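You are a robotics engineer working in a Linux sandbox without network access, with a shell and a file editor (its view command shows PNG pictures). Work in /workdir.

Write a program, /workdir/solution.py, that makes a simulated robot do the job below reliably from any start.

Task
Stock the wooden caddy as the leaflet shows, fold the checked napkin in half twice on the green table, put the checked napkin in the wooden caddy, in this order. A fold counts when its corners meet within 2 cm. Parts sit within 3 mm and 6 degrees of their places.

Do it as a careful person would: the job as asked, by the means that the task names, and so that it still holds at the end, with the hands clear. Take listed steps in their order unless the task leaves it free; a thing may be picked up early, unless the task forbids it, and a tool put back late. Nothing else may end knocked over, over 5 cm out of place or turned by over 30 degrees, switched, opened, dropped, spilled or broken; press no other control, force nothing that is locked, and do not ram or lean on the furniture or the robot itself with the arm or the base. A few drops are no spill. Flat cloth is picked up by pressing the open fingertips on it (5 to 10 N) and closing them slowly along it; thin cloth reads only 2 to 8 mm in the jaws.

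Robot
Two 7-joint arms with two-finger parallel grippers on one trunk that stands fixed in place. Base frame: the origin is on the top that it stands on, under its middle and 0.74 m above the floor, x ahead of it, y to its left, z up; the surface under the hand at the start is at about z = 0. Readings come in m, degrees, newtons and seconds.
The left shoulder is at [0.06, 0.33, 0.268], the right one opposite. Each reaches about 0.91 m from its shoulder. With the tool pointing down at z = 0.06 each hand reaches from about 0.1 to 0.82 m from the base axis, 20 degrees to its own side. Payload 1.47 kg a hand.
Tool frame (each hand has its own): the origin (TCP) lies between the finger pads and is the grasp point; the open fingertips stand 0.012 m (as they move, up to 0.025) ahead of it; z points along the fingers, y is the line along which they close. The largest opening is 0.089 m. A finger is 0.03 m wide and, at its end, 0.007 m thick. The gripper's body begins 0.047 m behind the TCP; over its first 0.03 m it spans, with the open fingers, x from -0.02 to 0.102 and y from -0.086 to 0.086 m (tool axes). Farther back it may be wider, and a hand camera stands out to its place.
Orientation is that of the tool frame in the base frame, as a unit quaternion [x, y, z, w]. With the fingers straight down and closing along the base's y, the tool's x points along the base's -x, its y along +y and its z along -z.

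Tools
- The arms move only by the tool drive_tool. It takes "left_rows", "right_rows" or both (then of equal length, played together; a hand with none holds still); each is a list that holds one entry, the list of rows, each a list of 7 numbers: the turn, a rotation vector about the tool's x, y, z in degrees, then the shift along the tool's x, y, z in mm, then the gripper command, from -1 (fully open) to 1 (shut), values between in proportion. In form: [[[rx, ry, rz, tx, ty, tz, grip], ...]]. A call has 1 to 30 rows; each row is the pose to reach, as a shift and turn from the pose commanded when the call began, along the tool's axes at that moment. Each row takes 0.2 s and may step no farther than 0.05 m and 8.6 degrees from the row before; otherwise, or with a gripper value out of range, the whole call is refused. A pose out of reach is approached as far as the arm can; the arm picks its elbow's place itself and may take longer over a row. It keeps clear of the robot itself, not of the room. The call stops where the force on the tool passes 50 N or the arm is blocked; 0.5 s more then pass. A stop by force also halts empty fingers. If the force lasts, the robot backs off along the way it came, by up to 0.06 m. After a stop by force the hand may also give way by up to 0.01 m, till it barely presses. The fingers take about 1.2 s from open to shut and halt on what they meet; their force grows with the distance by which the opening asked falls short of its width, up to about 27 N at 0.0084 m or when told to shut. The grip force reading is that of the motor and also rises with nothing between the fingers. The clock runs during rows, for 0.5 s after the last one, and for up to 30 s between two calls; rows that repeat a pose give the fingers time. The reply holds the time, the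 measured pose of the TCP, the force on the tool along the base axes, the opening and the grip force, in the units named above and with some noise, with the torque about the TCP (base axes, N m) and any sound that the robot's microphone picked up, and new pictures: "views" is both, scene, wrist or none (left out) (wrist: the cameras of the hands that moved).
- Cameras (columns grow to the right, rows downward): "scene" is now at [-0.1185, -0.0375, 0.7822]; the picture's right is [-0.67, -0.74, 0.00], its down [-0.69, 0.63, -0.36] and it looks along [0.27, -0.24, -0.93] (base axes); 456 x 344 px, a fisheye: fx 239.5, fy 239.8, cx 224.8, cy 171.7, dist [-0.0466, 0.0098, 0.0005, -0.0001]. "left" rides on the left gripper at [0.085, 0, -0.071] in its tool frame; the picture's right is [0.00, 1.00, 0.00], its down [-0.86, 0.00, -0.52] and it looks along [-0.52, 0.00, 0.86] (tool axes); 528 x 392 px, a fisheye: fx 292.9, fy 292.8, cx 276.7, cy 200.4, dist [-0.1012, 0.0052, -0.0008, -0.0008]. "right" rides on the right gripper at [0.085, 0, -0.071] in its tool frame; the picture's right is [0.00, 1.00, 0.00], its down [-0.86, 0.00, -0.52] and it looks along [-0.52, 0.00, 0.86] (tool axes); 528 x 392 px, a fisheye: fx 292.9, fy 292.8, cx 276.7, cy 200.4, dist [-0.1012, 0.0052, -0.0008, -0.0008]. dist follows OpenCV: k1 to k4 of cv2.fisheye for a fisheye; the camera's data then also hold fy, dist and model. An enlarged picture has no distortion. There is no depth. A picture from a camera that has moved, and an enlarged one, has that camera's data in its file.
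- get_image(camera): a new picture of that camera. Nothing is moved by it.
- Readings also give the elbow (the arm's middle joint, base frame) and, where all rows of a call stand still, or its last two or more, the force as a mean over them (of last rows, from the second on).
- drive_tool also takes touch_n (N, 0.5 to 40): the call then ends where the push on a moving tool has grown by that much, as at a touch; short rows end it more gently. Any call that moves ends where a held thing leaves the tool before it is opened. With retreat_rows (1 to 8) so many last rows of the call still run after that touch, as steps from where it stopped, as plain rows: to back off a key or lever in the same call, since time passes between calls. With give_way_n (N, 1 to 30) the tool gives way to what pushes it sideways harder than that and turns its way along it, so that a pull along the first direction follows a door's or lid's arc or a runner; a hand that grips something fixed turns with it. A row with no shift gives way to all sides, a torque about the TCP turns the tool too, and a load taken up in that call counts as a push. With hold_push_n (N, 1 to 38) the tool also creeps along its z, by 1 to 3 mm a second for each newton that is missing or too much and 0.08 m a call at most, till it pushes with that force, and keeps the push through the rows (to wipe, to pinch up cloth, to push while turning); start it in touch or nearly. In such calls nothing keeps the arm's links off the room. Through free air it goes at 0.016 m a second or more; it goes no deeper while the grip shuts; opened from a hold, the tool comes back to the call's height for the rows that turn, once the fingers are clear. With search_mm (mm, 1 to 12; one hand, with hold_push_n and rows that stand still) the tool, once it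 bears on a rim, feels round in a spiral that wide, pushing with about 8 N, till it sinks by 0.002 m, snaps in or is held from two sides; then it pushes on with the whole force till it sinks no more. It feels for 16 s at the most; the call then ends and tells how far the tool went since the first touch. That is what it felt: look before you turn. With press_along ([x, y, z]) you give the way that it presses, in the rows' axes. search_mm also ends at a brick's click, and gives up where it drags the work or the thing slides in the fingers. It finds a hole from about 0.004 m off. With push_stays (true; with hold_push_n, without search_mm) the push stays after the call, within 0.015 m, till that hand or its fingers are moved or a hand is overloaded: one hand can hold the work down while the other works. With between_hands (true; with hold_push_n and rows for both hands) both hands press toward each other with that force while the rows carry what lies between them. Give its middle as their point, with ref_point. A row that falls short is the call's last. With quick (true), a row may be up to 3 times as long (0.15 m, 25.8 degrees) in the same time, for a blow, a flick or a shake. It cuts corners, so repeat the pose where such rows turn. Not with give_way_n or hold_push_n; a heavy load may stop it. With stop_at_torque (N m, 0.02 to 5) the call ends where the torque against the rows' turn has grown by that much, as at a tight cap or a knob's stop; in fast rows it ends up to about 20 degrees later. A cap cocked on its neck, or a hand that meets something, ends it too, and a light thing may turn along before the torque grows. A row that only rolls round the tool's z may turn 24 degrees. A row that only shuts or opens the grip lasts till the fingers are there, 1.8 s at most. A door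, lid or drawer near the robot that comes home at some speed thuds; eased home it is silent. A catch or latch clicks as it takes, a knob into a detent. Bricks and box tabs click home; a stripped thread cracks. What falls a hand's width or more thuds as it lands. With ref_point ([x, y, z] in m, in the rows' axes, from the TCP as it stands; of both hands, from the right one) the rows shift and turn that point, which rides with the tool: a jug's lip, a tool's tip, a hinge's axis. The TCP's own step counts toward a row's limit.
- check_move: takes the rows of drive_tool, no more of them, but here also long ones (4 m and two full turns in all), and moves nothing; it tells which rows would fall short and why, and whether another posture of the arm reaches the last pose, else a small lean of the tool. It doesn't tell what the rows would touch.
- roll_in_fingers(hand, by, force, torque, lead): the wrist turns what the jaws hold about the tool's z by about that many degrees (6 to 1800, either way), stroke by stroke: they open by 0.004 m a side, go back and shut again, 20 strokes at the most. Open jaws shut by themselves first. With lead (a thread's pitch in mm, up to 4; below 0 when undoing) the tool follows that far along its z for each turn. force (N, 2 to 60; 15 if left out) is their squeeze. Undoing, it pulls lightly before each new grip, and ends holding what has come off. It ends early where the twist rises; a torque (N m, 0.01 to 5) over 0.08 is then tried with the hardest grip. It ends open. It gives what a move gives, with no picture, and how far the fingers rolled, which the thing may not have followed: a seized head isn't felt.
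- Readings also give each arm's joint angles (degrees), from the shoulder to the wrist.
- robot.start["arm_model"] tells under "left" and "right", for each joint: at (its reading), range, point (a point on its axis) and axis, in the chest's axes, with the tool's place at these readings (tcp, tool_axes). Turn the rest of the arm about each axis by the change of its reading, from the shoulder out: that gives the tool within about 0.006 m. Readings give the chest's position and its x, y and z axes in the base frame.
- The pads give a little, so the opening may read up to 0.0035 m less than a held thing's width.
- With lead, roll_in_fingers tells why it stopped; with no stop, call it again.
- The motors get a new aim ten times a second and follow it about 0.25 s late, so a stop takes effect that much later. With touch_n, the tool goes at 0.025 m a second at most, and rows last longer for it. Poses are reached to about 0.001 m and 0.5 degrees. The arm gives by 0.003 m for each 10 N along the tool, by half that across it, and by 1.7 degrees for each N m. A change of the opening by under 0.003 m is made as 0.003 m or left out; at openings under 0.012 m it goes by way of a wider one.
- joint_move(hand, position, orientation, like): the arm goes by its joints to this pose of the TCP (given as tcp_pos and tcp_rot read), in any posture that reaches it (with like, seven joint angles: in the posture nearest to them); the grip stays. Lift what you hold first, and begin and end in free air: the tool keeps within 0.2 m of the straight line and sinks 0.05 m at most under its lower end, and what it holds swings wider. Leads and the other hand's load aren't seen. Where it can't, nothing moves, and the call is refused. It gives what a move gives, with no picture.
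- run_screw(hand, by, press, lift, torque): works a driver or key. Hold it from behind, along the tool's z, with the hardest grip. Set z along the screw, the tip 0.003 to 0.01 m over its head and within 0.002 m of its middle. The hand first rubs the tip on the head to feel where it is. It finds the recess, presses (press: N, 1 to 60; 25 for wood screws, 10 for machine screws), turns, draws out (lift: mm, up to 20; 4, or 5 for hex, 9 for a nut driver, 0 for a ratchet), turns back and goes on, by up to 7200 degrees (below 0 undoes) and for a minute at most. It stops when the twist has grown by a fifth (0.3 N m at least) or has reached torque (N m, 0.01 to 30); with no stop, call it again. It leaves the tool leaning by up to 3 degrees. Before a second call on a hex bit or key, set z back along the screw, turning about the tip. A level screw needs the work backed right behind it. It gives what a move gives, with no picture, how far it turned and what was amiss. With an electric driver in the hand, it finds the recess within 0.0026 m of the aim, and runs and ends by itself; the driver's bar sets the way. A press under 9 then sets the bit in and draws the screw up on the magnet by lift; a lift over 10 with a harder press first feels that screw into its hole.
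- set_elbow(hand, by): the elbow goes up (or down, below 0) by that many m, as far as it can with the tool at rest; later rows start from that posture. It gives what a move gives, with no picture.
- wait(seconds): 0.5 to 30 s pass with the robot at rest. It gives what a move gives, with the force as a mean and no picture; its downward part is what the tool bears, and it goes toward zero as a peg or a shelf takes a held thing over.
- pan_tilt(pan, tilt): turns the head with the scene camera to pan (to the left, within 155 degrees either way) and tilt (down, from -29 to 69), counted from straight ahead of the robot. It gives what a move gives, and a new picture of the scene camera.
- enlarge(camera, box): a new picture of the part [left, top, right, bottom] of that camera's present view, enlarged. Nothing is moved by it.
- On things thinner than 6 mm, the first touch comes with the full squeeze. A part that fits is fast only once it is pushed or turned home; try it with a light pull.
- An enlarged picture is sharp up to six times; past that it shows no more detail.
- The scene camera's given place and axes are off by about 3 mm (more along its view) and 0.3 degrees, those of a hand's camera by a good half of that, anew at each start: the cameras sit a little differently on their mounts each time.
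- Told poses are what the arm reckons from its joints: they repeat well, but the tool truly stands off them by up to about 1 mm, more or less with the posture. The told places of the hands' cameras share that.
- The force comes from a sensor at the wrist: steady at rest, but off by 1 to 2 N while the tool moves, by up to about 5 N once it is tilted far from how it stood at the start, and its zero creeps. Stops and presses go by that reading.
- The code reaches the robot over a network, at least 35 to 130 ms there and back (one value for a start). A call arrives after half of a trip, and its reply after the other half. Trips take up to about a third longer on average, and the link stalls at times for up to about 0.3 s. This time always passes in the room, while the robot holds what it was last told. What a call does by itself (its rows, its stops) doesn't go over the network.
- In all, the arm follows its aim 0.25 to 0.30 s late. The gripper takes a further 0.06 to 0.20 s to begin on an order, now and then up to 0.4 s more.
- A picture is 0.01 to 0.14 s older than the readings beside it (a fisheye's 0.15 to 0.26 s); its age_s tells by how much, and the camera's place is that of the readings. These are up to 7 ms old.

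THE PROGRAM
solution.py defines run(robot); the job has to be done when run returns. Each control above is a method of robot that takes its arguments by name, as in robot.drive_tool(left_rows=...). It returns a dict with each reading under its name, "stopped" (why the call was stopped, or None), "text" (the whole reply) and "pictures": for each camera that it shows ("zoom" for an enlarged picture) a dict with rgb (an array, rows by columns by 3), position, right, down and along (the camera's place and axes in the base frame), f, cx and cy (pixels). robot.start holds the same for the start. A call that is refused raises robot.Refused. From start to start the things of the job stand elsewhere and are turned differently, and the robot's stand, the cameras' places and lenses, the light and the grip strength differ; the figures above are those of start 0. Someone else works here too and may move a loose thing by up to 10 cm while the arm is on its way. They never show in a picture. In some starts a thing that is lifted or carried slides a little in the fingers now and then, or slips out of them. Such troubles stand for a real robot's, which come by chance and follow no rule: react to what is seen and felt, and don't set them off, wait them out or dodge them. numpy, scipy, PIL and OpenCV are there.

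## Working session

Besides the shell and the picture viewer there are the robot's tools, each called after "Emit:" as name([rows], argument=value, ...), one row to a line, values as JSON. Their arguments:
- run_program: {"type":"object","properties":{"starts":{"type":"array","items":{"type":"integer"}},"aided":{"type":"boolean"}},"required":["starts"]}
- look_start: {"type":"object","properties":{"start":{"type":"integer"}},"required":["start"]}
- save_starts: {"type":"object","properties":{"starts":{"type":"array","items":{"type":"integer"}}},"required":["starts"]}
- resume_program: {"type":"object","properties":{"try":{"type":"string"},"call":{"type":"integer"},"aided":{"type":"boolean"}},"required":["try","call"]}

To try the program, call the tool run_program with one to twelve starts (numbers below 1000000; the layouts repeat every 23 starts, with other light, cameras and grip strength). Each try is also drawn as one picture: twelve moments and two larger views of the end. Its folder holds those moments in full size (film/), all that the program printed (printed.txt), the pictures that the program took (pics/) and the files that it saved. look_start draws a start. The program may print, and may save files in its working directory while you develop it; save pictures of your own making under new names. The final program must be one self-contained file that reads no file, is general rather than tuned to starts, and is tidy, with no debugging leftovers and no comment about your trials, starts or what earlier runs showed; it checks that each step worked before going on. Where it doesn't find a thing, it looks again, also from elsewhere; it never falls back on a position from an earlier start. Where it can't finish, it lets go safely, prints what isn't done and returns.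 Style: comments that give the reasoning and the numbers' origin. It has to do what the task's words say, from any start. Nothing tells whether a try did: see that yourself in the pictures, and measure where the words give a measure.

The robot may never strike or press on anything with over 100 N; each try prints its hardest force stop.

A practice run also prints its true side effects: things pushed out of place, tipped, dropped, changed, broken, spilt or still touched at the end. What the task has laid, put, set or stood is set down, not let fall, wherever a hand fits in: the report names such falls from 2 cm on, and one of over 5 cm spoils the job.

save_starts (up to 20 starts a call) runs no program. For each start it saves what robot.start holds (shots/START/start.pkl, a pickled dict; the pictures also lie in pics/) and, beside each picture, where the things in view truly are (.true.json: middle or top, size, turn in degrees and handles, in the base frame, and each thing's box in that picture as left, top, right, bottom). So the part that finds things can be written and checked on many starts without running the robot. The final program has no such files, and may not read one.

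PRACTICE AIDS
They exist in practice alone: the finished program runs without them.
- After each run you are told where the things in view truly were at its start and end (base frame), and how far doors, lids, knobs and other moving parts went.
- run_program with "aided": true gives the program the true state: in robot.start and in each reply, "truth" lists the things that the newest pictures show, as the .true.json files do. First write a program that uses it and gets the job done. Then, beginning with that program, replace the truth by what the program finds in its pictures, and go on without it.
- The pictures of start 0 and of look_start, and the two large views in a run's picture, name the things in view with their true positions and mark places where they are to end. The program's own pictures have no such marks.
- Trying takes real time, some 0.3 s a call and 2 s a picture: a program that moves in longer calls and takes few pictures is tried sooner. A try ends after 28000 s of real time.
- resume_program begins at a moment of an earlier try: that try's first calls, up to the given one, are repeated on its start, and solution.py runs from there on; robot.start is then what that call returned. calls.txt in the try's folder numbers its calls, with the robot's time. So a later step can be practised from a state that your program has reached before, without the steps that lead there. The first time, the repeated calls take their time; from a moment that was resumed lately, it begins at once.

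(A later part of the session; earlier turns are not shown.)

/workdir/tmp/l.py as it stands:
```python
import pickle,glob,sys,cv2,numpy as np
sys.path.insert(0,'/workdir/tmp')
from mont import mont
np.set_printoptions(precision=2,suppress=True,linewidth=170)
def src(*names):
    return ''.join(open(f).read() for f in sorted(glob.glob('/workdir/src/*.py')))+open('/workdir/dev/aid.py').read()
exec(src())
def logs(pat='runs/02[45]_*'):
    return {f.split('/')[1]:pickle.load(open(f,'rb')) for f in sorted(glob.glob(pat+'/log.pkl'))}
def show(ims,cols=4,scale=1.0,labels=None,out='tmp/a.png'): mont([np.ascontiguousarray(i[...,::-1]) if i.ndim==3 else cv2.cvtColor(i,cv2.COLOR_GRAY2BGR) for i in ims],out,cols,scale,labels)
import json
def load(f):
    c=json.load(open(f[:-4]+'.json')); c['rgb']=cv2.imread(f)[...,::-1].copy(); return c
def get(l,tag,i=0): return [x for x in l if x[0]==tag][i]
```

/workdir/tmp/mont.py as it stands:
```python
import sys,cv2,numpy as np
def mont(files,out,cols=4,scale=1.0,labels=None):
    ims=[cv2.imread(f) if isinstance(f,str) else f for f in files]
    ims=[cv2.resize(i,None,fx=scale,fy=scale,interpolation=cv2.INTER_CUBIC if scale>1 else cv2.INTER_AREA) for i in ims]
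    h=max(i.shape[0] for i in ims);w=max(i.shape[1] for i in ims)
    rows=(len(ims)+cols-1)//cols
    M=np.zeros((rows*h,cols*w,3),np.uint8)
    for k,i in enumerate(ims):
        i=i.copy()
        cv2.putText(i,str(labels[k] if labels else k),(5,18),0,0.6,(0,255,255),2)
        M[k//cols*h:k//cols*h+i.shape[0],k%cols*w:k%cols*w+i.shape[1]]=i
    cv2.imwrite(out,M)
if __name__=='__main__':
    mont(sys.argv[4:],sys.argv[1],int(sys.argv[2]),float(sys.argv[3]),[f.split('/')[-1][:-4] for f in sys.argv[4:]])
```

```bash
cd /workdir; cat src/20_view.py src/60_cloth.py
```

```text
# ---------------------------------------------------------------------------
# Pictures
# ---------------------------------------------------------------------------
class View:
    """A picture with its camera's place and lens."""

    def __init__(self, picture):
        self.lens = picture
        self.eye = np.array(picture["position"], float)
        self.axes = np.array([picture[key] for key in ("right", "down", "along")], float)
        # Tone = (log red/green, log blue/green, log brightness). Light and colour cast only
        # add to it, so tones are told as differences from the green table's.
        self.rgb = cv2.GaussianBlur(np.asarray(picture["rgb"], np.float32), (0, 0), 0.7)
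        log = np.log(self.rgb + 4)
        self.tone = np.dstack([log[..., 0] - log[..., 1], log[..., 2] - log[..., 1], log.max(2)])
        # The table is the greenest of the dull surfaces and fills over a tenth of any picture.
        tones = cv2.resize(self.tone, None, fx=1 / 6, fy=1 / 6, interpolation=cv2.INTER_AREA).reshape(-1, 3)
        dull = tones[(np.abs(tones[:, :2]).max(1) < 0.3) & (tones[:, 2] > np.log(25))]
        if len(dull):
            self.tone -= np.median(dull[np.argsort(dull[:, 0] + 0.3 * dull[:, 1])[:len(tones) // 8]], 0)

    def pixels(self, points, mount=None):
        """Where points show; mount is a trial error of the camera (shift, turn) in its own axes."""
        seen = (np.asarray(points) - self.eye) @ self.axes.T
        if mount is not None:
            seen = Rot.from_rotvec(mount[3:]).inv().apply(seen - mount[:3])
        x, y, z = np.moveaxis(seen, -1, 0)
        lens = self.lens
        if lens.get("model") == "fisheye":
            radius = np.hypot(x, y) + 1e-9
            angle = np.arctan2(radius, z)
            scale = angle * np.polyval([*lens["dist"][::-1], 1], angle ** 2) / radius
        else:
            scale = 1 / np.maximum(z, 1e-6)
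        return np.stack([lens["cx"] + lens["f"] * x * scale, lens["cy"] + lens.get("fy", lens["f"]) * y * scale], -1)

    def remount(self, mount):
        self.eye = self.eye + mount[:3] @ self.axes
        self.axes = Rot.from_rotvec(mount[3:]).inv().as_matrix() @ self.axes
        return self

    def sample(self, points, image=None):
        """The tones (or that image's values) at those points, NaN outside the picture."""
        image = self.tone if image is None else image
        uv = self.pixels(points).astype(np.float32)
        flat = uv.reshape(-1, 2)
        padded = np.pad(flat, ((0, -len(flat) % 1024), (0, 0))).reshape(-1, 1024, 2)   # remap wants a short side
        values = cv2.remap(image, padded, None, cv2.INTER_LINEAR, borderValue=(np.nan,) * 4)
        return values.reshape(-1, *image.shape[2:])[:len(flat)].reshape(*uv.shape[:-1], *image.shape[2:])


class Grid:
    """Square cells on a level plane; columns run along `axis`, rows to its left."""

    def __init__(self, middle, half, cell, axis=(1.0, 0.0, 0.0)):
        self.cell, self.u = cell, np.array(axis, float)
        self.v = left_of(self.u)
        columns, rows = (np.broadcast_to(half, 2) / cell).astype(int)
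        self.origin = np.asarray(middle) - cell * (columns * self.u + rows * self.v)
        self.points = self.point(np.stack(np.meshgrid(np.arange(2 * columns + 1), np.arange(2 * rows + 1)), -1))

    def point(self, index):
        """Base-frame point of (column, row)."""
        return self.origin + self.cell * np.asarray(index) @ np.array([self.u, self.v])

    def index(self, point):
        return (np.asarray(point) - self.origin) @ np.array([self.u, self.v]).T / self.cell


def across(view, points, tangents):
    """Unit normals of an outline as the camera sees it: square to the line of sight and the outline."""
    return unit(np.cross(tangents, points - view.eye))


def edge_profiles(view, points, normals, reach, contrast):
    """How strong an edge lies at each offset along the normals; `contrast` rates a step in tone.

    The step is taken over 3 pixels, about the blur of these cameras."""
    half = 1.5 * np.linalg.norm(points.mean(0) - view.eye) / view.lens["f"]
    offsets = np.arange(-reach, reach + 1e-9, half / 4)
    line = points[:, None] + offsets[:, None] * normals[:, None]
    inner, outer = (view.sample(line + side * half * normals[:, None]) for side in (-1, 1))
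    return offsets, np.nan_to_num(contrast(outer - inner))


def best_shift(outlines, shifts):
    """Of the trial shifts, the one that lays the outlines (profiles, normals) on the most edges; and its score."""
    scores = np.mean([np.mean([np.interp(shifts @ normal, offsets, row, 0, 0) for normal, row in zip(normals, rows)], 0)
                      for (offsets, rows), normals in outlines], 0)
    return shifts[np.argmax(scores)], scores.max()


def lattice(*steps):
    """All sums of one vector from each of the lists."""
    total = np.zeros((1, 3))
    for vectors in steps:
        total = (total[:, None] + np.asarray(vectors)).reshape(-1, 3)
    return total


def span(axis, reach, count):
    return np.linspace(-reach, reach, count)[:, None] * np.asarray(axis, float)


def level_shifts(reach, count):
    return lattice(span([1, 0, 0], reach, count), span([0, 1, 0], reach, count))


# ---------------------------------------------------------------------------
# The napkin in pictures
# ---------------------------------------------------------------------------
NAPKIN, CHECK = 0.33, 0.0165           # its side and that of one check, measured on it
STRIPES, PLAIN = [(0, 0), (0, 1), (1, 0), (1, 1)], [(2, 2)]


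def shades(view):
    """The picture as 0 for the ground and 2, 3, 4 for white, pink and red checks.

    Redness tells them apart in any shade; wood is as red as pink but yellower."""
    redness, blueness = view.tone[..., 0], view.tone[..., 1]
    cloth = np.clip((blueness + 0.12 * redness + 0.09) / 0.04, 0, 1)
    return (np.interp(redness, [0.06, 0.21, 0.4, 0.72], [0, 2, 3, 4]) * cloth).astype(np.float32)


def largest_outline(grid, mask):
    """Outline of the mask's largest patch, as points; none if it is empty."""
    outlines = cv2.findContours(mask.astype(np.uint8), cv2.RETR_EXTERNAL, cv2.CHAIN_APPROX_NONE)[0]
    return grid.point(max(outlines, key=cv2.contourArea)[:, 0]) if outlines else np.zeros((0, 3))


def napkin_outline(view, grid):
    """The napkin's outline, or None. Even in a heap it is over 0.1 m across, and part of it is red."""
    shade = np.nan_to_num(view.sample(grid.points, shades(view)))
    near_red = cv2.dilate((shade > 3.5).astype(np.uint8), np.ones((int(4 * CHECK / grid.cell),) * 2))
    mask = cv2.medianBlur((shade > 1).astype(np.uint8), 5) & near_red
    outline = largest_outline(grid, mask)
    return outline if len(outline) and cv2.contourArea(outline[:, :2].astype(np.float32)) > 0.01 else None


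def table_edge(view, napkin):
    """A point on the table's edge beyond the napkin, and the way out there."""
    grid = Grid(at(napkin), 0.5, 0.004)
    tones = view.sample(grid.points)
    green = (np.abs(np.nan_to_num(tones[..., :2], nan=1)).max(-1) < 0.07).astype(np.uint8)
    outline = largest_outline(grid, cv2.medianBlur(green, 7))
    best, edge = 40, None                                   # at least 40 cells of straight edge
    for out in map(way, heading(napkin) + np.arange(-80, 80, 0.5)):
        far = outline @ out
        points = outline[far > far.max() - 0.008]
        # The picture's own border is no edge: there has to be floor in sight beyond it.
        points = points[view.sample(points + 0.04 * out)[:, 2] > -1.5]
        if len(points) > best:
            best, edge = len(points), points
    if edge is None:
        return None
    out = left_of(np.linalg.svd(edge - edge.mean(0), full_matrices=False)[2][0])
    return edge.mean(0), out * np.sign(out @ edge.mean(0))


class Corner:
    """A corner of the napkin: the cloth lies between the hems `first` and `second`, which is to its left.

    stripes tells for each hem whether a red stripe runs along it. With an even number of
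    checks a side, opposite hems differ in that."""

    def __init__(self, point, first, stripes, misfit):
        self.point, self.first, self.second = point, first, left_of(first)
        self.stripes, self.misfit = stripes, misfit

    def inside(self, by):
        return self.point + by * (self.first + self.second)


def search_corners(view, around, reach, turns, checks, cell, stripes=STRIPES, rim=0.009):
    """Lays the pattern of a flat corner, so many checks long and with a rim of ground, on the picture.

    Returns the places where it fits best, the best first. With stripes=PLAIN only the outline counts."""
    ceiling = 2 if stripes == PLAIN else 4
    shade = np.minimum(shades(view), ceiling)
    margin = int(rim / cell)
    ticks = cell * np.arange(-margin, int(checks * CHECK / cell))
    x, y = np.meshgrid(ticks, ticks)
    patterns = [cv2.blur(np.where((x < 0) | (y < 0), 0, 2 + (y // CHECK + first) % 2 + (x // CHECK + second) % 2)
                         .clip(0, ceiling).astype(np.float32), (3, 3)) for first, second in stripes]
    found = []
    for first in map(way, turns):
        grid = Grid(around + ticks.mean() * (first + left_of(first)), reach + np.ptp(ticks) / 2 + cell, cell, first)
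        image = np.nan_to_num(view.sample(grid.points, shade), nan=2)
        for kind, pattern in zip(stripes, patterns):
            misfit = cv2.matchTemplate(image, pattern, cv2.TM_SQDIFF) / pattern.size
            lowest = (misfit == cv2.erode(misfit, np.ones((15, 15)))) & (misfit <= max(0.5, misfit.min()))
            found += [Corner(grid.point([column + margin - 0.5, row + margin - 0.5]), first, kind, misfit[row, column])
                      for row, column in np.argwhere(lowest)]
    corners = []
    for corner in sorted(found, key=lambda each: each.misfit):
        if all(apart(corner.point, other.point) > 0.03 for other in corners):
            corners.append(corner)
    return corners


def measure_corner(view, point, first, reach, checks=3, turn=24, **options):
    """The corner near that point and direction: first roughly, then finely."""
    rough = search_corners(view, point, reach, heading(first) + np.arange(-turn, turn + 1, 4), checks, 0.0015, **options)[0]
    options["stripes"] = [rough.stripes]
    return search_corners(view, rough.point, 0.003, heading(rough.first) + np.arange(-3, 4), checks, 0.0006, **options)[0]


def hem_near(view, spot, out):
    """Where the cloth ends, going out through the spot; None if that isn't within 25 mm."""
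    steps = np.arange(-0.025, 0.025, 0.0005)
    strip = spot + steps[:, None, None] * out + span(left_of(out), 0.006, 5)
    cloth = np.flatnonzero((view.sample(strip, shades(view)) > 1).mean(1) > 0.5)
    return spot + steps[cloth[-1]] * out if len(cloth) and cloth[-1] < len(steps) - 6 else None
```

```bash
cd /workdir; cat src/50_stock.py; cat dev/log.py dev/aid.py dev/e4.py dev/e6.py dev/e7.py
```

```text
class Workplace:
    """What the steps share: the arms, the cameras and where the caddy was last seen."""

    # Out of the head camera's way and over free table, clear of the leaflet's height (0.265 m) on the right.
    PARK = {"left": np.array([0.36, 0.30, 0.24]), "right": np.array([0.42, -0.36, 0.34])}
    HEAD_POSES = [(0, 69), (-50, 60), (50, 60), (-100, 60), (100, 60)]      # the first covers both arms' reach

    def __init__(self, robot):
        self.rig = Rig(robot)
        self.mount = {hand: np.zeros(6) for hand in HANDS}
        self.caddy = None

    def look(self, hand):
        return View(self.rig.call("get_image", camera=hand)["pictures"][hand]).remount(self.mount[hand])

    def look_with_head(self, pan, tilt):
        self.rig.call("pan_tilt", pan=pan, tilt=tilt)
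        self.rig.call("wait", seconds=0.5)                  # pictures lag, and the head has to be at rest
        return View(self.rig.call("get_image", camera="scene")["pictures"]["scene"])

    def unfold_arms(self):
        """From any posture into the elbow-up one. A joint move may sag by 5 cm, so it starts high."""
        self.rig.move({hand: [(at(self.rig.pos(hand), 0.38), self.rig.rot(hand))] for hand in HANDS})
        for hand in HANDS:
            self.rig.swing(hand, at(self.PARK[hand], 0.38), way(180))

    def park(self):
        """Straight up till the fingertips clear the bottles, then one arm after the other, away from each other."""
        rig = self.rig
        rig.move({hand: [(at(rig.pos(hand), max(0.16, rig.pos(hand)[2])), rig.rot(hand))] for hand in HANDS})
        for hand in HANDS:
            rig.go(hand, self.PARK[hand], down(way(150)))

    def find_caddy(self, first=0):
        """Finds the caddy by its empty holes, to about a centimetre."""
        roughly = self.caddy and self.caddy.along
        reach = Grid([0.35, 0, BLOCK_TOP], (0.55, 0.8), 0.002)
        views = chain(map(self.look, HANDS[::-1] if self.caddy else ()),
                      (self.look_with_head(*pose) for pose in self.HEAD_POSES), map(self.look, HANDS))
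        for view in views:
            caddy = search_caddy(view, reach, first, roughly)
            if caddy:
                self.caddy = caddy
                return
        raise Trouble("I can't find the caddy's holes")


class Stocker:
    """Puts the seven things in their holes with the hand on the caddy's side."""

    GRIP = 0.056           # TCP above the foot: the gripper's body then clears the 0.101 m tall neighbours
    HOVER = 0.16           # open fingertips pass over the bottles
    CARRY = 0.205          # a held bottle passes over them even after sliding by 4 cm
    SURVEY = 0.28

    def __init__(self, place):
        self.place, self.rig = place, place.rig
        self.hand = "right" if place.caddy.middle[1] < 0 else "left"
        self.standing = {}                                  # kind: foot, of those not yet stocked

    @property
    def facing(self):
        """The camera then stands over the empty holes, and the fingers close across the row."""
        return -self.place.caddy.along

    def view_from(self, pos, facing=None, **options):
        self.rig.go(self.hand, pos, down(self.facing if facing is None else facing), rest=2, **options)
        return self.place.look(self.hand)

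    def calibrate(self):
        """The holes leave 1 mm of play, less than the hand camera's error; so that is measured first."""
        place = self.place
        for _ in range(3):
            spot, sightings = at(place.caddy.middle, 0.22), []
            for facing in (-self.facing, self.facing):
                self.rig.swing(self.hand, at(spot, 0.28), facing)
                view = self.view_from(spot, facing)
                sightings.append((view, measure_holes(view, place.caddy)))
            if all(len(centres) >= 3 for _, centres in sightings):
                place.mount[self.hand] = fit_mount(sightings, place.caddy)
                place.caddy = place.caddy.fitted({**sightings[0][1], **sightings[1][1]})
                return
            self.rig.go(self.hand, place.PARK[self.hand])
            place.find_caddy()
        raise Trouble("I can't see the caddy's holes from close by")

    def survey(self, kind, attempt):
        """Looks from above for all that is still to stock, around the caddy until `kind` shows."""
        caddy = self.place.caddy
        todo = LEAFLET[LEAFLET.index(kind):]
        spots = [caddy.tray + far * caddy.along + side * caddy.front
                 for far in (-0.2, -0.1, 0.05, 0.2) for side in (-0.04, 0.08)]
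        for spot in np.roll(spots, -attempt, 0):
            if 0.25 < apart(spot, SHOULDER[self.hand]) < 0.7:
                self.rig.go(self.hand, at(self.rig.pos(self.hand), self.SURVEY))
                found = search_bottles(self.view_from(at(spot, self.SURVEY)), todo, spot, 0.24)
                self.standing = {each: foot for each, (foot, rating) in found.items() if rating > 0.25}
                if kind in self.standing:
                    return

    def grip_facing(self, kind):
        """A turn of the hand at which the open fingers, 5 cm to each side with their links, have room."""
        foot = self.standing[kind]
        others = np.array([at(p - foot) for each, p in self.standing.items() if each is not kind] + [[1, 1, 0]])

        def room(facing):
            return np.hypot(others @ facing, np.maximum(np.abs(others @ left_of(facing)) - 0.045, 0)).min()

        facings = [way(heading(self.facing) + turn) for turn in (0, 20, -20, 40, -40, 60, -60, 80, -80, 100, -100)]
        return max((f for f in facings if abs(self.rig.wrist_angle(self.hand, foot, f)) < 165),
                   key=lambda facing: min(room(facing), 0.03))

    def locate(self, kind):
        """Ends with the open hand over the thing, just seen there; returns its foot."""
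        for attempt in range(8):
            if kind not in self.standing:
                self.survey(kind, attempt)
                if kind not in self.standing:
                    break
            guess, facing = self.standing[kind], self.grip_facing(kind)
            over = at(guess, self.HOVER)
            views = [self.view_from(over + ahead * facing, facing, opening=0.055) for ahead in (0.06, 0)]
            foot, rating = search_bottles(views[1], [kind], guess, 0.04)[kind]
            if rating < 0.28:
                del self.standing[kind]
                continue
            self.standing[kind] = foot = snap_bottle(views, kind, foot)
            if apart(foot, guess) < 0.012:                  # else it has been moved, maybe between the views
                return foot
        raise Trouble(f"I can't find the {kind.name} standing anywhere")

    def holds(self):
        """Body or, after a slide, shoulder."""
        return 0.014 < self.rig.width(self.hand) < 0.034

    def pick(self, kind):
        rig, hand = self.rig, self.hand
        foot = self.locate(kind)
        rig.go(hand, at(foot, self.HOVER - 0.02))
        rig.go(hand, foot + self.GRIP * UP, touch_n=6)
        if rig.pos(hand)[2] < foot[2] + self.GRIP + 0.004:  # nothing was in the fingers' way
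            rig.stay(hand, opening=0)
            if self.holds() and not rig.go(hand, at(foot, self.CARRY)) and self.holds():
                return True
        self.withdraw()
        return False

    def withdraw(self):
        self.rig.stay(self.hand, opening=0.048)
        self.rig.go(self.hand, at(self.rig.pos(self.hand), max(self.HOVER, self.rig.pos(self.hand)[2])))

    def insert(self, kind, number):
        """Sets the held thing down on the floor of its hole; False if it left the hand on the way."""
        place, rig, hand = self.place, self.rig, self.hand
        for _ in range(6):
            rig.go(hand, at(rig.pos(hand), self.CARRY))
            view = self.view_from(at(place.caddy.hole(number), self.CARRY))
            if not self.holds():
                return False
            centres = measure_holes(view, place.caddy, number)
            if number not in centres:
                rig.go(hand, at(place.caddy.middle, self.SURVEY), rest=2)
                place.find_caddy(number)
                continue
            place.caddy = place.caddy.fitted(centres)
            foot = held_foot(view, kind, rig.pos(hand), rig.rot(hand))
            rot = down(self.facing)
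            seat = at(place.caddy.hole(number), HOLE_FLOOR) - rot.apply(foot)
            # The second, short move takes out what the first leaves over.
            rig.go(hand, at(seat, 0.14), rot)
            rig.go(hand, at(seat, 0.135), rot)
            rig.go(hand, seat - 0.007 * UP, rot, touch_n=5)
            halfway = seat[2] + (BLOCK_TOP - HOLE_FLOOR) / 2
            if self.holds() and rig.pos(hand)[2] > halfway:             # it stands on the rim
                rig.stay(hand, 3, hold_push_n=5, search_mm=4)
            if self.holds() and rig.pos(hand)[2] < halfway:
                return True
        raise Trouble(f"the {kind.name} won't go into its hole")

    def stands_in_hole(self, kind, number):
        """From above, its top hides the hole's wooden floor, and the caddy is still where it was."""
        caddy = self.place.caddy
        hole = caddy.hole(number)
        view = self.view_from(at(hole, self.CARRY) + 0.05 * self.facing)
        top = view.sample(at(hole, HOLE_FLOOR + kind.profile[-1, 0]) + level_shifts(0.004, 5))
        block = view.sample(hole + lattice(span(caddy.front, 0.018, 2), span(caddy.along, 0.015, 2)))
        note('stands', woodness(top).mean(), woodness(block).mean(), len(measure_holes(view, caddy, number + 1)))
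        return woodness(top).mean() < 0.3 < woodness(block).mean() and (
            number == HOLES - 1 or number + 1 in measure_holes(view, caddy, number + 1))

    def stock(self, kind, number):
        for _ in range(6):
            if self.pick(kind):
                seated = self.insert(kind, number)
                self.withdraw()
                del self.standing[kind]
                if seated and self.stands_in_hole(kind, number):
                    return
        raise Trouble(f"I can't get the {kind.name} into its hole")
import pickle,traceback
LOG=[]; TR={}; RIG=[]; OUT=[]; TEXT=[]
_call=Rig.call
def call(s,tool,**kw):
    RIG[:]=[s]
    r=_call(s,tool,**kw); TR.update(things(r))
    TEXT.append((tool,{k:v for k,v in kw.items() if 'rows' not in k},[len(v[0]) for k,v in kw.items() if k.endswith('_rows')],r['text'],{h:(mm(s.pos(h)),s.read[h+'_joint angles'],s.width(h)) for h in HANDS}))
    for c,p in (r.get('pictures') or {}).items(): LOG.append((c,p,things(r),{h:(s.pos(h),s.rot(h).as_quat()) for h in HANDS}))
    if 'leant' in r['text']: say(f'LEANT@{len(TEXT)}')
    if 'short by' in r['text']: say(f'short@{len(TEXT)}')
    if tool=='drive_tool' and min(np.linalg.norm(s.force(h)) for h in HANDS)>4.5: say(f'TOUCH@{len(TEXT)}')
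    if toab(r.get('right_elbow',[0,0,0]))[1]<-0.355: say(f'wall@{len(TEXT)}')
    if 'search_mm' in kw: say('search')
    elif r.get('stopped') and 'touch_n' not in kw: say('STOP',r['stopped'][:70])
    return r
Rig.call=call
def say(*a): OUT.append(' '.join(map(str,a)))
def own(): return np.array(TR['checked napkin']['own_corners'])
def i3(v): return ','.join('%.0f'%x for x in v)
def err(p):
    if 'checked napkin' not in TR: return i3(mm(p)[:2])
    return p
def near(p):
    C=own(); k=np.argmin(np.linalg.norm(C-p,axis=1)); return f'{k}:{i3(mm(p-C[k])[:2])}'
def note(tag,*v):
    NOTES.append((tag,v,len(LOG)))
    aided='checked napkin' in TR
    if tag=='pinch': say(f'{v[0][0]}w{v[1]*1000:.1f}'+(f'/{v[2]:.1f}' if v[2] else ''))
    elif tag=='width': say(f'D{v[0]*1000:.0f}')
    elif tag=='corner': say(f'c{v[0][0]}({v[2]:.2f} {v[4]:.2f})')
    elif tag=='end': say(f'e{v[0][0]}({v[2]:.2f} {i3(v[3][:2])})')
    elif tag=='free': say(f'f({near(v[1]) if aided else ""} {v[2]:.2f} {i3(v[4][:2])})')
    elif tag=='top': say(f't({near(v[1]) if aided else ""} {v[2]:.2f})')
    elif tag in ('corners','stands'): pass
    else: say(tag,*v)
def stage(tag):
    if 'checked napkin' not in TR: return
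    RIG[0].call('get_image',camera='scene'); C=own(); NOTES.append((tag,C,len(LOG)))
    g=max(np.linalg.norm(C[i]-C[j]) for i in range(4) for j in range(i))
    if tag=='laid': return
    if g>0.1: say(f'\n {tag}@{len(TEXT)} 3-0 {i3(mm(C[3]-C[0]))} 2-1 {i3(mm(C[2]-C[1]))} |')
    else: say(f'\n {tag}@{len(TEXT)} '+' '.join(f'{k}-1 {i3(mm(C[k]-C[1]))}' for k in (2,3,0))+f' MAX {1000*g:.0f} |')
def finish():
    print(*OUT); pickle.dump((LOG,NOTES),open('log.pkl','wb')); pickle.dump(TEXT,open('text.pkl','wb'))
def resumed(robot):
    w=Workplace(robot); w.rig.call('wait',seconds=0.5); w.rig.call('get_image',camera='scene'); LOG.clear()
    for h in HANDS: w.rig.opening[h]=0 if w.rig.width(h)<0.011 else w.rig.width(h)
    w.caddy=Caddy(ab(-0.5196,0.038),UA)
    return w,Folder(w)
def jaws(rig,hs=HANDS,r=75):
    for h in hs: rig.call('enlarge',camera=h,box=[277-r,235-r,277+r,235+r])

def ab(a,b,z=0.0): return np.array([(b-a)*0.70711,(a+b)*0.70711,z])
def toab(p): p=np.array(p); return np.stack([(p[...,1]-p[...,0])*0.70711,(p[...,0]+p[...,1])*0.70711],-1)
UA=ab(1,0); UB=ab(0,1)
NAMES=['white shaker','black shaker','red sauce bottle','green sauce bottle','orange sauce bottle','ranch bottle','lime juice bottle']
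def things(r):
    t=r.get('truth'); t=t.get('things',[]) if isinstance(t,dict) else t or []
    return {x['name']:x for x in t if 'centre' in x or 'own_corners' in x}
def mm(p): p=np.array(p); return np.round(1000*np.r_[toab(p),p[2:]],1).tolist()
NOTES=[]
def note(tag,*v): NOTES.append((tag,v))
TUNE={}
def T(k,d): return TUNE.get(k,d)
def stage(tag): pass
def run(robot):
    try:
        w=Workplace(robot); w.unfold_arms(); w.find_caddy(); s=Stocker(w); s.calibrate()
        f=Folder(w); f.fold_once(); f.fold_twice(); f.stow()
    except Exception: say(traceback.format_exc()[-600:])
    finish()
def pinchx(f,hand,ks,out,facing,inward,rise=0.0025,aim=0.008,bite=0.04,gap=0.006,push=8,n=10,pin=1.0,inset=0.012,cap=12,zoom=True):
    rig=f.rig; wide=bite+gap
    rig.call('get_image',camera='scene'); C=own()[list(ks)]*[1,1,0]
    hem=(C@out).max()*out+((C@inward).max()+inset-0.003)*inward
    def rot(o): return lean(down(facing),out,min(cap,np.degrees(rise/(o+0.009))))
    spot=hem+(wide/2-bite)*out
    f.tips({hand:[(at(spot,z),rot(wide)) for z in (0.05,0.018,0.005+rise)]},opening=wide,rest=2)
    F0,T0=rig.force(hand),np.array(rig.read[hand+'_wrist_torque'])
    def cop():
        F=rig.force(hand)-F0; Tq=np.array(rig.read[hand+'_wrist_torque'])-T0
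        r=np.array([(-TIP*F[0]-Tq[1])/F[2],(Tq[0]-TIP*F[1])/F[2],0]); return r@out,r@facing,F[2]
    rig.stay(hand,7,hold_push_n=push); c=cop()
    s=f'{hand[0]} d{i3(mm(C[0]-C[1])[:2])} cop{c[0]*1000:.0f},{c[1]*1000:.0f}'
    for _ in range(4):
        if abs(c[0]-aim)<0.005: break
        rise-=0.06*(c[0]-aim)
        rig.play({hand:[(*by_tip(rig.tip(hand),rot(wide)),wide)]*4},hold_push_n=push); c=cop(); s+=f' {rise*1000:.1f}:{c[0]*1000:.0f}'
    tip,give=rig.tip(hand),rig.rot(hand)*rot(wide).inv()
    rows=[(*by_tip(tip-pin*(wide-o)/2*out,give*rot(o)),o) for o in np.linspace(wide,0.013,n)[1:]]
    if zoom:
        rig.play({hand:rows},hold_push_n=push); jaws(rig,[hand],60); rows=rows[-1:]; s+=f' end{cop()[0]*1000:.0f}'
    rig.play({hand:rows+[(*rows[-1][:2],0)]*2},hold_push_n=push); w0=rig.width(hand)
    t0=rig.tip(hand); f.tips({hand:[(at(t0,0.01),down(facing)),(at(t0-0.01*out,0.06),down(facing))]},rest=2)
    if zoom: jaws(rig,[hand],60)
    rig.call('get_image',camera='scene'); Z=own()[list(ks),2]-rig.tip(hand)[2]
    say(s,f'W{w0*1000:.1f}>{rig.width(hand)*1000:.1f} z{i3(Z*1000)}\n')
    f.tips({hand:[(at(t0,0.03),down(facing)),(at(t0,0.01),down(facing))]},step=0.02); f.let_out(out,[hand])
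def run(robot):
    w,f=resumed(robot); rig=w.rig
    rig.move({h:[(at(rig.pos(h),0.16),down(UA))] for h in HANDS}); rig.swing('left',ab(-0.08,0.2,0.16),UA)
    for kw in VAR:
        say(kw or '')
        pinchx(f,'right',(2,1),-UB,UA,UA,**kw); pinchx(f,'left',(3,0),-UB,UA,-UA,**kw,zoom=False)
    finish()
VAR=[{},{},{'aim':0.0},{'aim':0.0},{'aim':0.015},{'aim':-0.008}]
def run(robot):
    w,f=resumed(robot); rig=w.rig; C=own()*[1,1,0]
    f.out,f.side=UB,UA; f.brink=0.375*UB; f.free_from=-0.348; f.corner=(C[1]+C[2])/2; f.lead=left_of(unit(C[0]-C[1]))
    try: f.fold_twice(); f.stow()
    except Exception: say(traceback.format_exc()[-600:])
    finish()
```

View /workdir/start0/pics/000_scene.png

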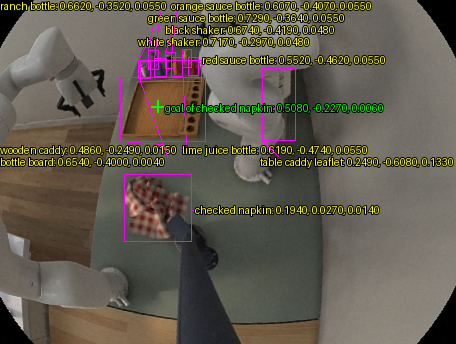

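```bash
cd /workdir; ls runs/036_start44 runs/036_start44/film; cat tmp/s.py tmp/z.py tmp/x.py; tail -5 runs/036_start44/calls.txt; cat runs/041_start44/printed.txt; ls -la --time-style=full-iso runs | tail -12
```

```text
runs/036_start44:
calls.txt
film
film.png
log.pkl
pics
printed.txt
solution.py
text.pkl

runs/036_start44/film:
00_0s.png
01_11s.png
02_30s.png
03_47s.png
04_67s.png
05_86s.png
06_110s.png
07_122s.png
08_144s.png
09_163s.png
10_198s.png
11_217s.png
# usage: s.py run cols scale first last : montage of the logged pictures
exec(open('tmp/l.py').read())
LOG,N=pickle.load(open(f'runs/{sys.argv[1]}/log.pkl','rb')); a,b=int(sys.argv[4]),int(sys.argv[5])
idx=[i for i in range(len(LOG))][a:b]
show([LOG[i][1]['rgb'] for i in idx],int(sys.argv[2]),float(sys.argv[3]),[f'{i} {LOG[i][0]} '+' '.join(t for t,v,k in N if k==i+1) for i in idx])
# montage of zooms of the newest run: rows = hands
exec(open('tmp/l.py').read())
import os
r=sys.argv[1] if len(sys.argv)>1 and sys.argv[1]!='-' else sorted(os.listdir('runs'))[-1]
LOG,N=pickle.load(open(f'runs/{r}/log.pkl','rb'))
Z=[np.clip(x[1]['rgb']*1.5,0,255).astype(np.uint8) for x in LOG if x[0]=='zoom']; k=int(sys.argv[2]) if len(sys.argv)>2 else 2
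Z=sum([Z[i::k] for i in range(k)],[]); n=(len(Z)+k-1)//k
show(Z,n,min(0.8,1900/n/Z[0].shape[1]))
import pickle,sys,os
r=sys.argv[1] if sys.argv[1]!='-' else sorted(os.listdir('runs'))[-1]
T=pickle.load(open(f'runs/{r}/text.pkl','rb')); a,b=(int(sys.argv[2]),int(sys.argv[3])) if len(sys.argv)>2 else (0,0)
for i,(tool,kw,n,text,H) in enumerate(T):
    L=[l for l in text.split('\n') if not l.startswith(('left_','right_','chest','head','clock','left joints allow','right joints allow','picture','truth','done','scene','zoom','left:','right:'))]
    if a<=i+1<=b or (a==b==0 and any(k in text for k in('short','blocked','limit','thud','reach'))):
        kw.pop('views',0); print(i+1,tool,str(kw)[:50],n,' '.join(f"{h[0]}{[round(x) for x in p]}w{w*1000:.1f}" for h,(p,j,w) in H.items()),' / '.join(L)[:330] if tool=='drive_tool' else '')
128 210.1 s drive_tool
129 210.9 s drive_tool
130 214.4 s drive_tool
131 216.8 s drive_tool
132 216.8 s get_image
 r d4,6 cop18,-4 1.9:14 1.5:8 end-8 W2.1>2.1 z1,-5
 l d3,6 cop18,-4 1.9:-10 3.0:17 2.4:1 2.8:12 W4.6>3.8 z1,1
  r d-20,13 cop16,-10 2.0:14 1.6:-0 2.1:13 end-0 W10.1>10.1 z26,-56
 l d4,-7 cop18,-2 1.9:6 W6.6>3.5 z3,5
 {'aim': 0.0} r d-6,1 cop31,-4 0.6:-3 end-7 W4.6>3.8 z4,-2
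 l d3,-1 cop10,6 1.9:-10 2.5:-11 3.2:20 2.0:6 W3.8>3.8 z1,-0
 {'aim': 0.0} r d-6,3 cop30,4 0.7:-4 end-7 W4.6>4.6 z5,-1
 l d1,-2 cop18,-8 1.4:-11 2.1:0 W3.8>3.8 z1,-0
 {'aim': 0.015} r d1,-2 cop28,-12 1.7:27 1.0:29 0.1:27 -0.6:46 end50 W0.0>0.0 z-41,-46
 STOP stopped in row 2 (right hand): the held thing left the tool; the comma l d-1,-5 cop8,-10 2.9:17 W6.6>3.2 z-1,0
 {'aim': -0.008} STOP stopped in row 4 (right hand): the force on the tool passed its limit  STOP stopped in row 9 (right hand): the held thing left the tool; the comma STOP stopped in row 4 (right hand): the held thing left the tool; the comma r d1,-4 cop29,-17 0.3:34 -2.2:-40 -0.3:-17 0.3:-0 end-120 W0.0>0.0 z-47,-53
 STOP stopped in row 2 (right hand): the held thing left the tool; the comma l d3,-4 cop8,4 1.6:8 0.6:-29 1.9:0 1.4:2 W4.6>4.6 z-1,-1

drwxr-xr-x  4 agent agent 4096 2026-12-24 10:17:45.801696763 +0000 031_start31
drwxr-xr-x  4 agent agent 4096 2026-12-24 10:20:29.545689409 +0000 032_start31
drwxr-xr-x  4 agent agent 4096 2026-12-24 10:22:00.433685328 +0000 033_start31
drwxr-xr-x  4 agent agent 4096 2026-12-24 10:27:24.089670793 +0000 034_start31
drwxr-xr-x  4 agent agent 4096 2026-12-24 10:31:04.537660893 +0000 035_start31
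drwxr-xr-x  4 agent agent 4096 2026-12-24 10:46:31.181619278 +0000 036_start44
drwxr-xr-x  4 agent agent 4096 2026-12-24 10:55:53.177594039 +0000 037_start44
drwxr-xr-x  4 agent agent 4096 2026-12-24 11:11:13.201552722 +0000 038_start47
drwxr-xr-x  4 agent agent 4096 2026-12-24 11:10:36.221554383 +0000 038_start48
drwxr-xr-x  4 agent agent 4096 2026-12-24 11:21:12.481525809 +0000 039_start44
drwxr-xr-x  4 agent agent 4096 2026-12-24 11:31:55.857496916 +0000 040_start44
drwxr-xr-x  4 agent agent 4096 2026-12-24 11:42:58.285467167 +0000 041_start44
```

```bash
cd /workdir; cat tmp/l.py; python3 - <<'E'
import pickle
LOG,N=pickle.load(open('runs/036_start44/log.pkl','rb'))
for i,x in enumerate(LOG): print(i,x[0],[t for t,v,k in N if k==i+1],end='; ')
print()
print(LOG[-1][2]['checked napkin'])
E
python3 tmp/s.py 036_start44 4 0.9 12 28
```

```text
import pickle,glob,sys,cv2,numpy as np
sys.path.insert(0,'/workdir/tmp')
from mont import mont
np.set_printoptions(precision=2,suppress=True,linewidth=170)
def src(*names):
    return ''.join(open(f).read() for f in sorted(glob.glob('/workdir/src/*.py')))+open('/workdir/dev/aid.py').read()
exec(src())
def logs(pat='runs/02[45]_*'):
    return {f.split('/')[1]:pickle.load(open(f,'rb')) for f in sorted(glob.glob(pat+'/log.pkl'))}
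def show(ims,cols=4,scale=1.0,labels=None,out='tmp/a.png'): mont([np.ascontiguousarray(i[...,::-1]) if i.ndim==3 else cv2.cvtColor(i,cv2.COLOR_GRAY2BGR) for i in ims],out,cols,scale,labels)
import json
def load(f):
    c=json.load(open(f[:-4]+'.json')); c['rgb']=cv2.imread(f)[...,::-1].copy(); return c
def get(l,tag,i=0): return [x for x in l if x[0]==tag][i]
0 scene []; 1 scene []; 2 right []; 3 right []; 4 scene []; 5 scene []; 6 zoom ['corners']; 7 right ['corner']; 8 right ['corner']; 9 left ['corner']; 10 left ['corner']; 11 left ['pinch']; 12 right ['pinch', 'width']; 13 left ['free']; 14 right ['free']; 15 scene ['laid']; 16 scene ['fold1']; 17 left ['top']; 18 right ['top']; 19 scene ['pressed1']; 20 right ['end']; 21 right ['pinch']; 22 left ['end']; 23 left ['pinch']; 24 left ['free']; 25 right ['free']; 26 scene ['laid']; 27 scene ['fold2']; 28 scene ['pressed2']; 29 right ['end']; 30 right ['pinch']; 31 left ['end']; 32 left ['pinch']; 33 scene ['tray']; 
{'name': 'checked napkin', 'centre': [0.558, -0.106, 0.025], 'corners': [[0.654, -0.155, 0.016], [0.588, -0.026, 0.007], [0.456, -0.081, 0.034], [0.531, -0.22, 0.007]], 'top_z': 0.057, 'own_corners': [[0.58, -0.065, 0.001], [0.623, -0.063, -0.019], [0.648, -0.155, 0.001], [0.635, -0.157, 0.001]], 'lies_open': 0.23}
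```

View /workdir/tmp/a.png

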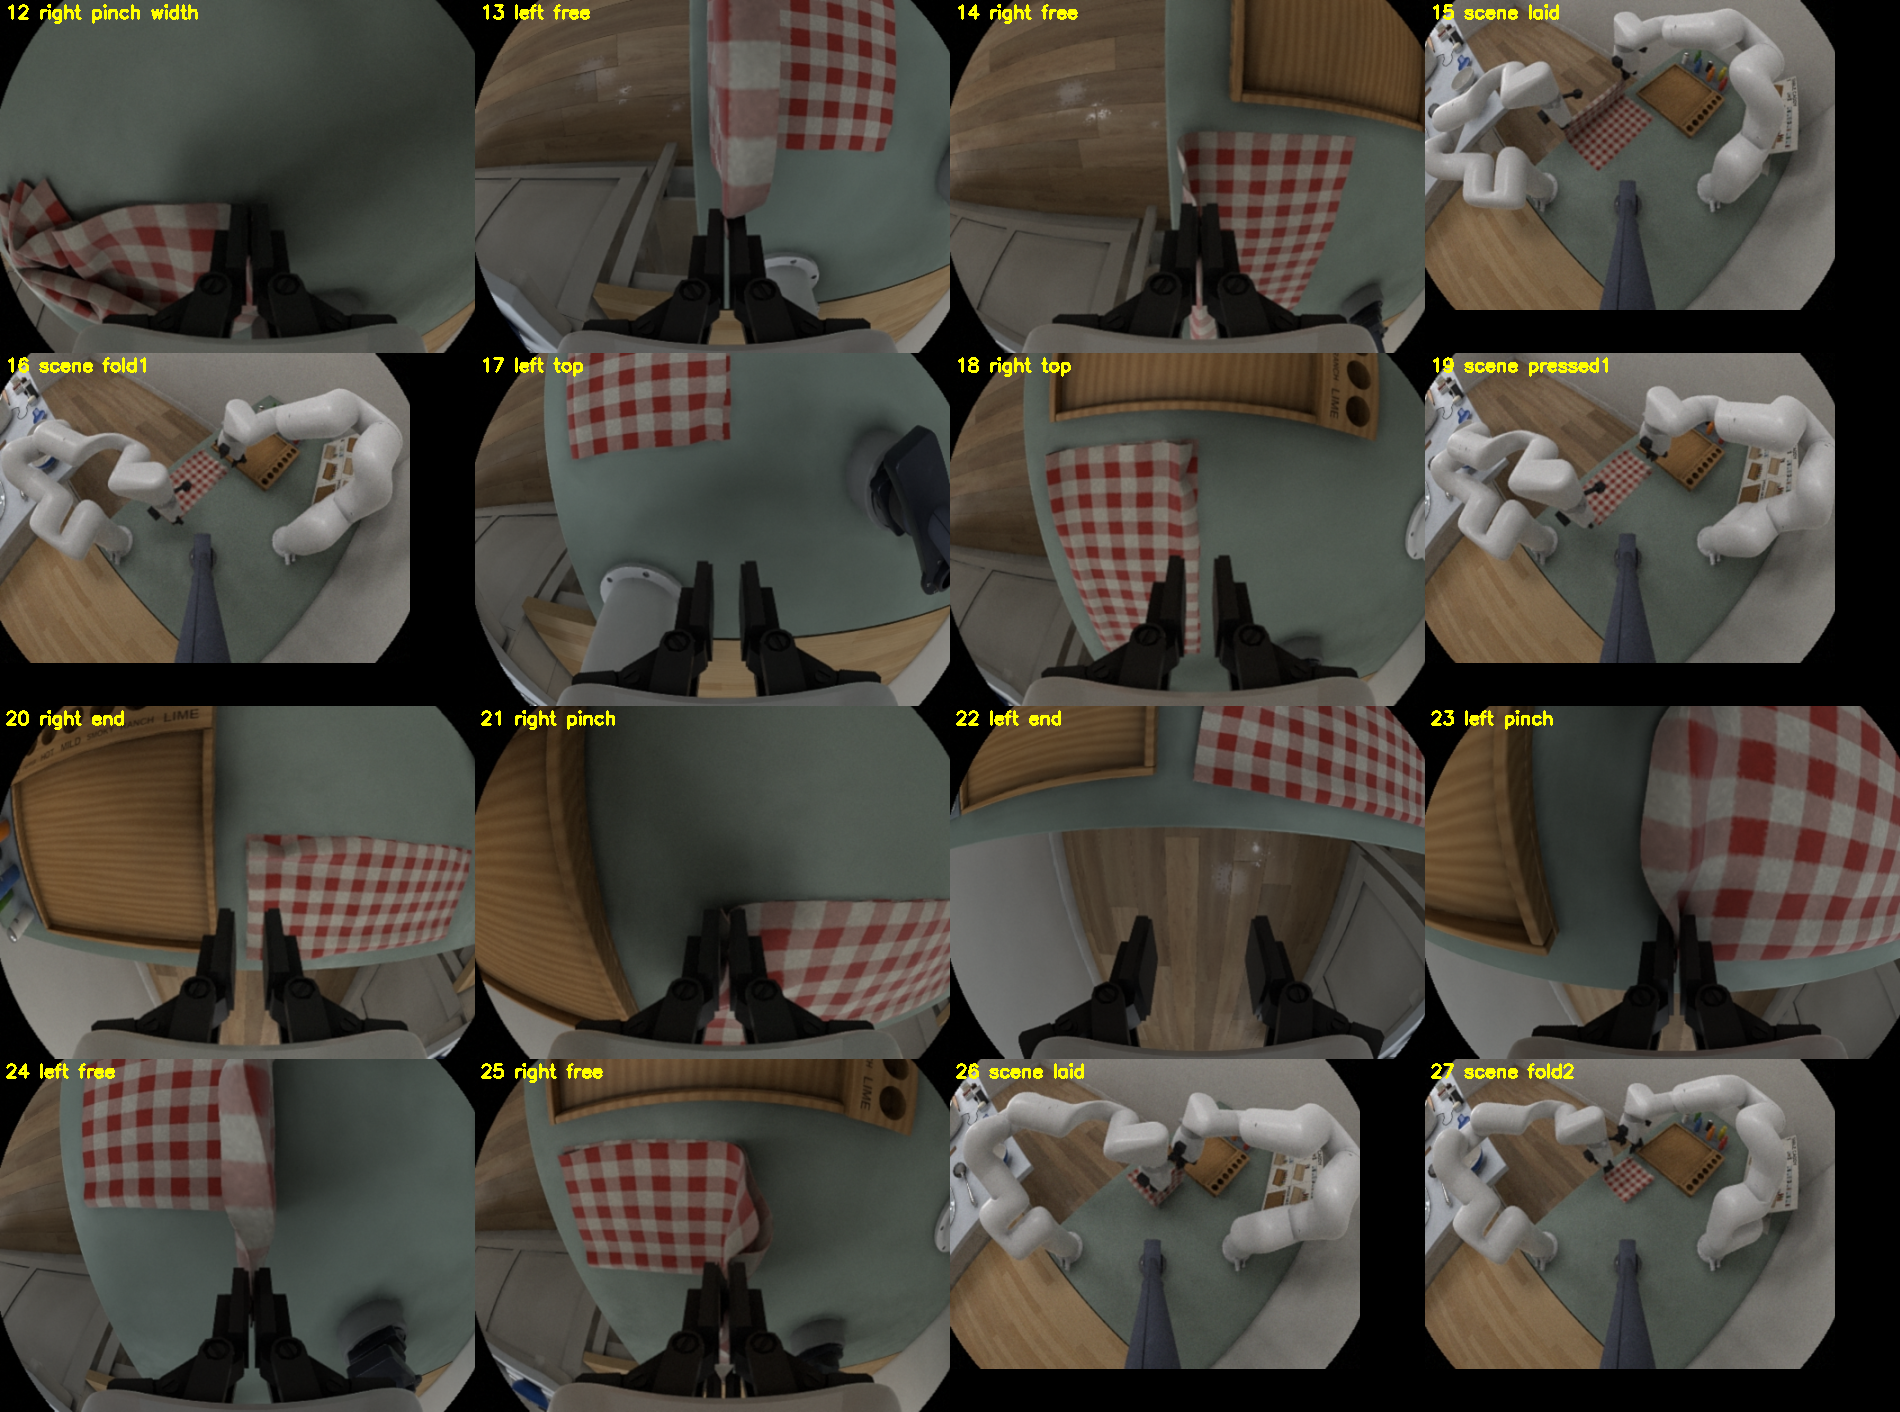

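```bash
cd /workdir; cat tmp/el.py; cat runs/039_start44/printed.txt; cat runs/040_start44/printed.txt; python3 tmp/el.py 040_start44 0 | head -40; python3 - <<'E'
import pickle
LOG,N=pickle.load(open('runs/036_start44/log.pkl','rb'))
for i in (16,19,27,28): print(LOG[i][2]['checked napkin'])
E
```

```text
exec(open('tmp/l.py').read())
import re,os
r=sys.argv[1] if sys.argv[1]!='-' else sorted(os.listdir('runs'))[-1]
T=pickle.load(open(f'runs/{r}/text.pkl','rb'))
def g(t,k):
    m=re.search(k+r': (\[.*?\])',t); return np.array(eval(m.group(1))) if m else None
rows=[(i+1,t[0],g(t[3],'right_elbow'),g(t[3],'left_elbow'),g(t[3],'left_force'),g(t[3],'right_force'),t[4]) for i,t in enumerate(T) if g(t[3],'right_elbow') is not None]
print('right elbow nearest wall'); 
for x in sorted(rows,key=lambda x:toab(x[2])[1])[:int(sys.argv[2]) if len(sys.argv)>2 else 6]: print(x[0],x[1],mm(x[2]),x[6]['right'][0])
print('left elbow extremes',np.min([x[3] for x in rows],0),np.max([x[3] for x in rows],0))
print('close hands')
for x in rows:
    d=np.linalg.norm(np.subtract(x[6]['left'][0],x[6]['right'][0]))
    if d<150 and x[1]=='drive_tool': print(x[0],round(d),x[4].round(0),x[5].round(0),end='; ')
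el(0.16 -9,-17) lw2.8 er(0.16 -5,3) rw2.4 D120 TOUCH@24 TOUCH@25 TOUCH@26 f(0:1,39 0.81 -16,-10) f(3:0,1 0.33 2,14) TOUCH@30 TOUCH@31 TOUCH@32 
 fold2@33 3-0 35,-97,0 2-1 -103,-175,-7 | 
 pressed2@38 3-0 34,-96,0 2-1 -112,-178,-11 | rw7.3 
 tray@54 3-0 -50,-9,-5 2-1 -140,156,-23 |
 r d4,6 cop25,-10 W2.1>2.1 z0,-56
 l d-8,1 cop23,1 W10.5>2.4 z3,-57
 {'rise': 0.002} r d0,4 cop-1,-0 W3.8>3.5 z6,-1
 l d-12,5 cop7,-5 W2.8>2.4 z27,-2
 {'rise': 0.005} r d-4,0 cop24,-5 W3.8>3.8 z2,-1
 l d-14,-18 cop32,-2 W3.2>3.2 z4,2
 {'bite': 0.05} r d-1,-1 cop31,19 W10.5>10.5 z11,-54
 STOP stopped in row 8 (left hand): the held thing left the tool; the comman l d-14,-16 cop30,-3 W17.5>2.8 z2,6
 {'bite': 0.05, 'push': 5} r d6,22 cop32,2 W4.6>2.8 z12,-1
 l d-14,-7 cop30,8 W3.2>3.2 z4,6
 {'bite': 0.05, 'inset': 0.02} r d8,12 cop40,12 W2.4>2.4 z-1,-55
 l d-25,-11 cop28,8 W3.5>3.2 z1,5

right elbow nearest wall
left elbow extremes [-0.06  0.28  0.4 ] [0.2  0.56 0.56]
close hands
{'name': 'checked napkin', 'centre': [0.306, 0.057, 0.002], 'corners': [[0.375, -0.115, 0.001], [0.478, -0.005, 0.017], [0.241, 0.235, 0.001], [0.13, 0.11, 0.001]], 'top_z': 0.018, 'own_corners': [[0.13, 0.11, 0.001], [0.375, -0.115, 0.001], [0.377, -0.108, 0.006], [0.136, 0.116, 0.002]], 'lies_open': 0.5}
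{'name': 'checked napkin', 'centre': [0.306, 0.057, 0.002], 'corners': [[0.374, -0.115, 0.001], [0.479, -0.004, 0.017], [0.241, 0.235, 0.001], [0.131, 0.109, 0.001]], 'top_z': 0.017, 'own_corners': [[0.131, 0.109, 0.001], [0.374, -0.115, 0.001], [0.376, -0.108, 0.004], [0.133, 0.114, 0.003]], 'lies_open': 0.5}
{'name': 'checked napkin', 'centre': [0.367, 0.0, 0.004], 'corners': [[0.477, -0.011, 0.001], [0.367, 0.116, 0.001], [0.247, 0.01, 0.014], [0.359, -0.115, 0.017]], 'top_z': 0.023, 'own_corners': [[0.477, -0.003, 0.002], [0.464, -0.016, 0.002], [0.474, -0.016, 0.008], [0.477, -0.011, 0.001]], 'lies_open': 0.26}
{'name': 'checked napkin', 'centre': [0.367, -0.001, 0.003], 'corners': [[0.482, -0.01, 0.003], [0.368, 0.116, 0.001], [0.246, 0.01, 0.014], [0.359, -0.115, 0.017]], 'top_z': 0.021, 'own_corners': [[0.476, -0.003, 0.002], [0.455, -0.007, 0.003], [0.482, -0.01, 0.003], [0.475, -0.013, 0.001]], 'lies_open': 0.26}
```

```bash
cd /workdir; ls runs/040_start44/film; python3 - <<'E'
import cv2,glob,numpy as np
fs=sorted(glob.glob('runs/040_start44/film/*.png'))
im=cv2.imread('runs/040_start44/film.png'); print(im.shape, cv2.imread(fs[0]).shape)
E
```

```text
00_122s.png
01_126s.png
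02_141s.png
03_155s.png
04_173s.png
05_195s.png
06_200s.png
07_223s.png
08_239s.png
09_257s.png
10_288s.png
11_305s.png
(1000, 1280, 3) (400, 640, 3)
```

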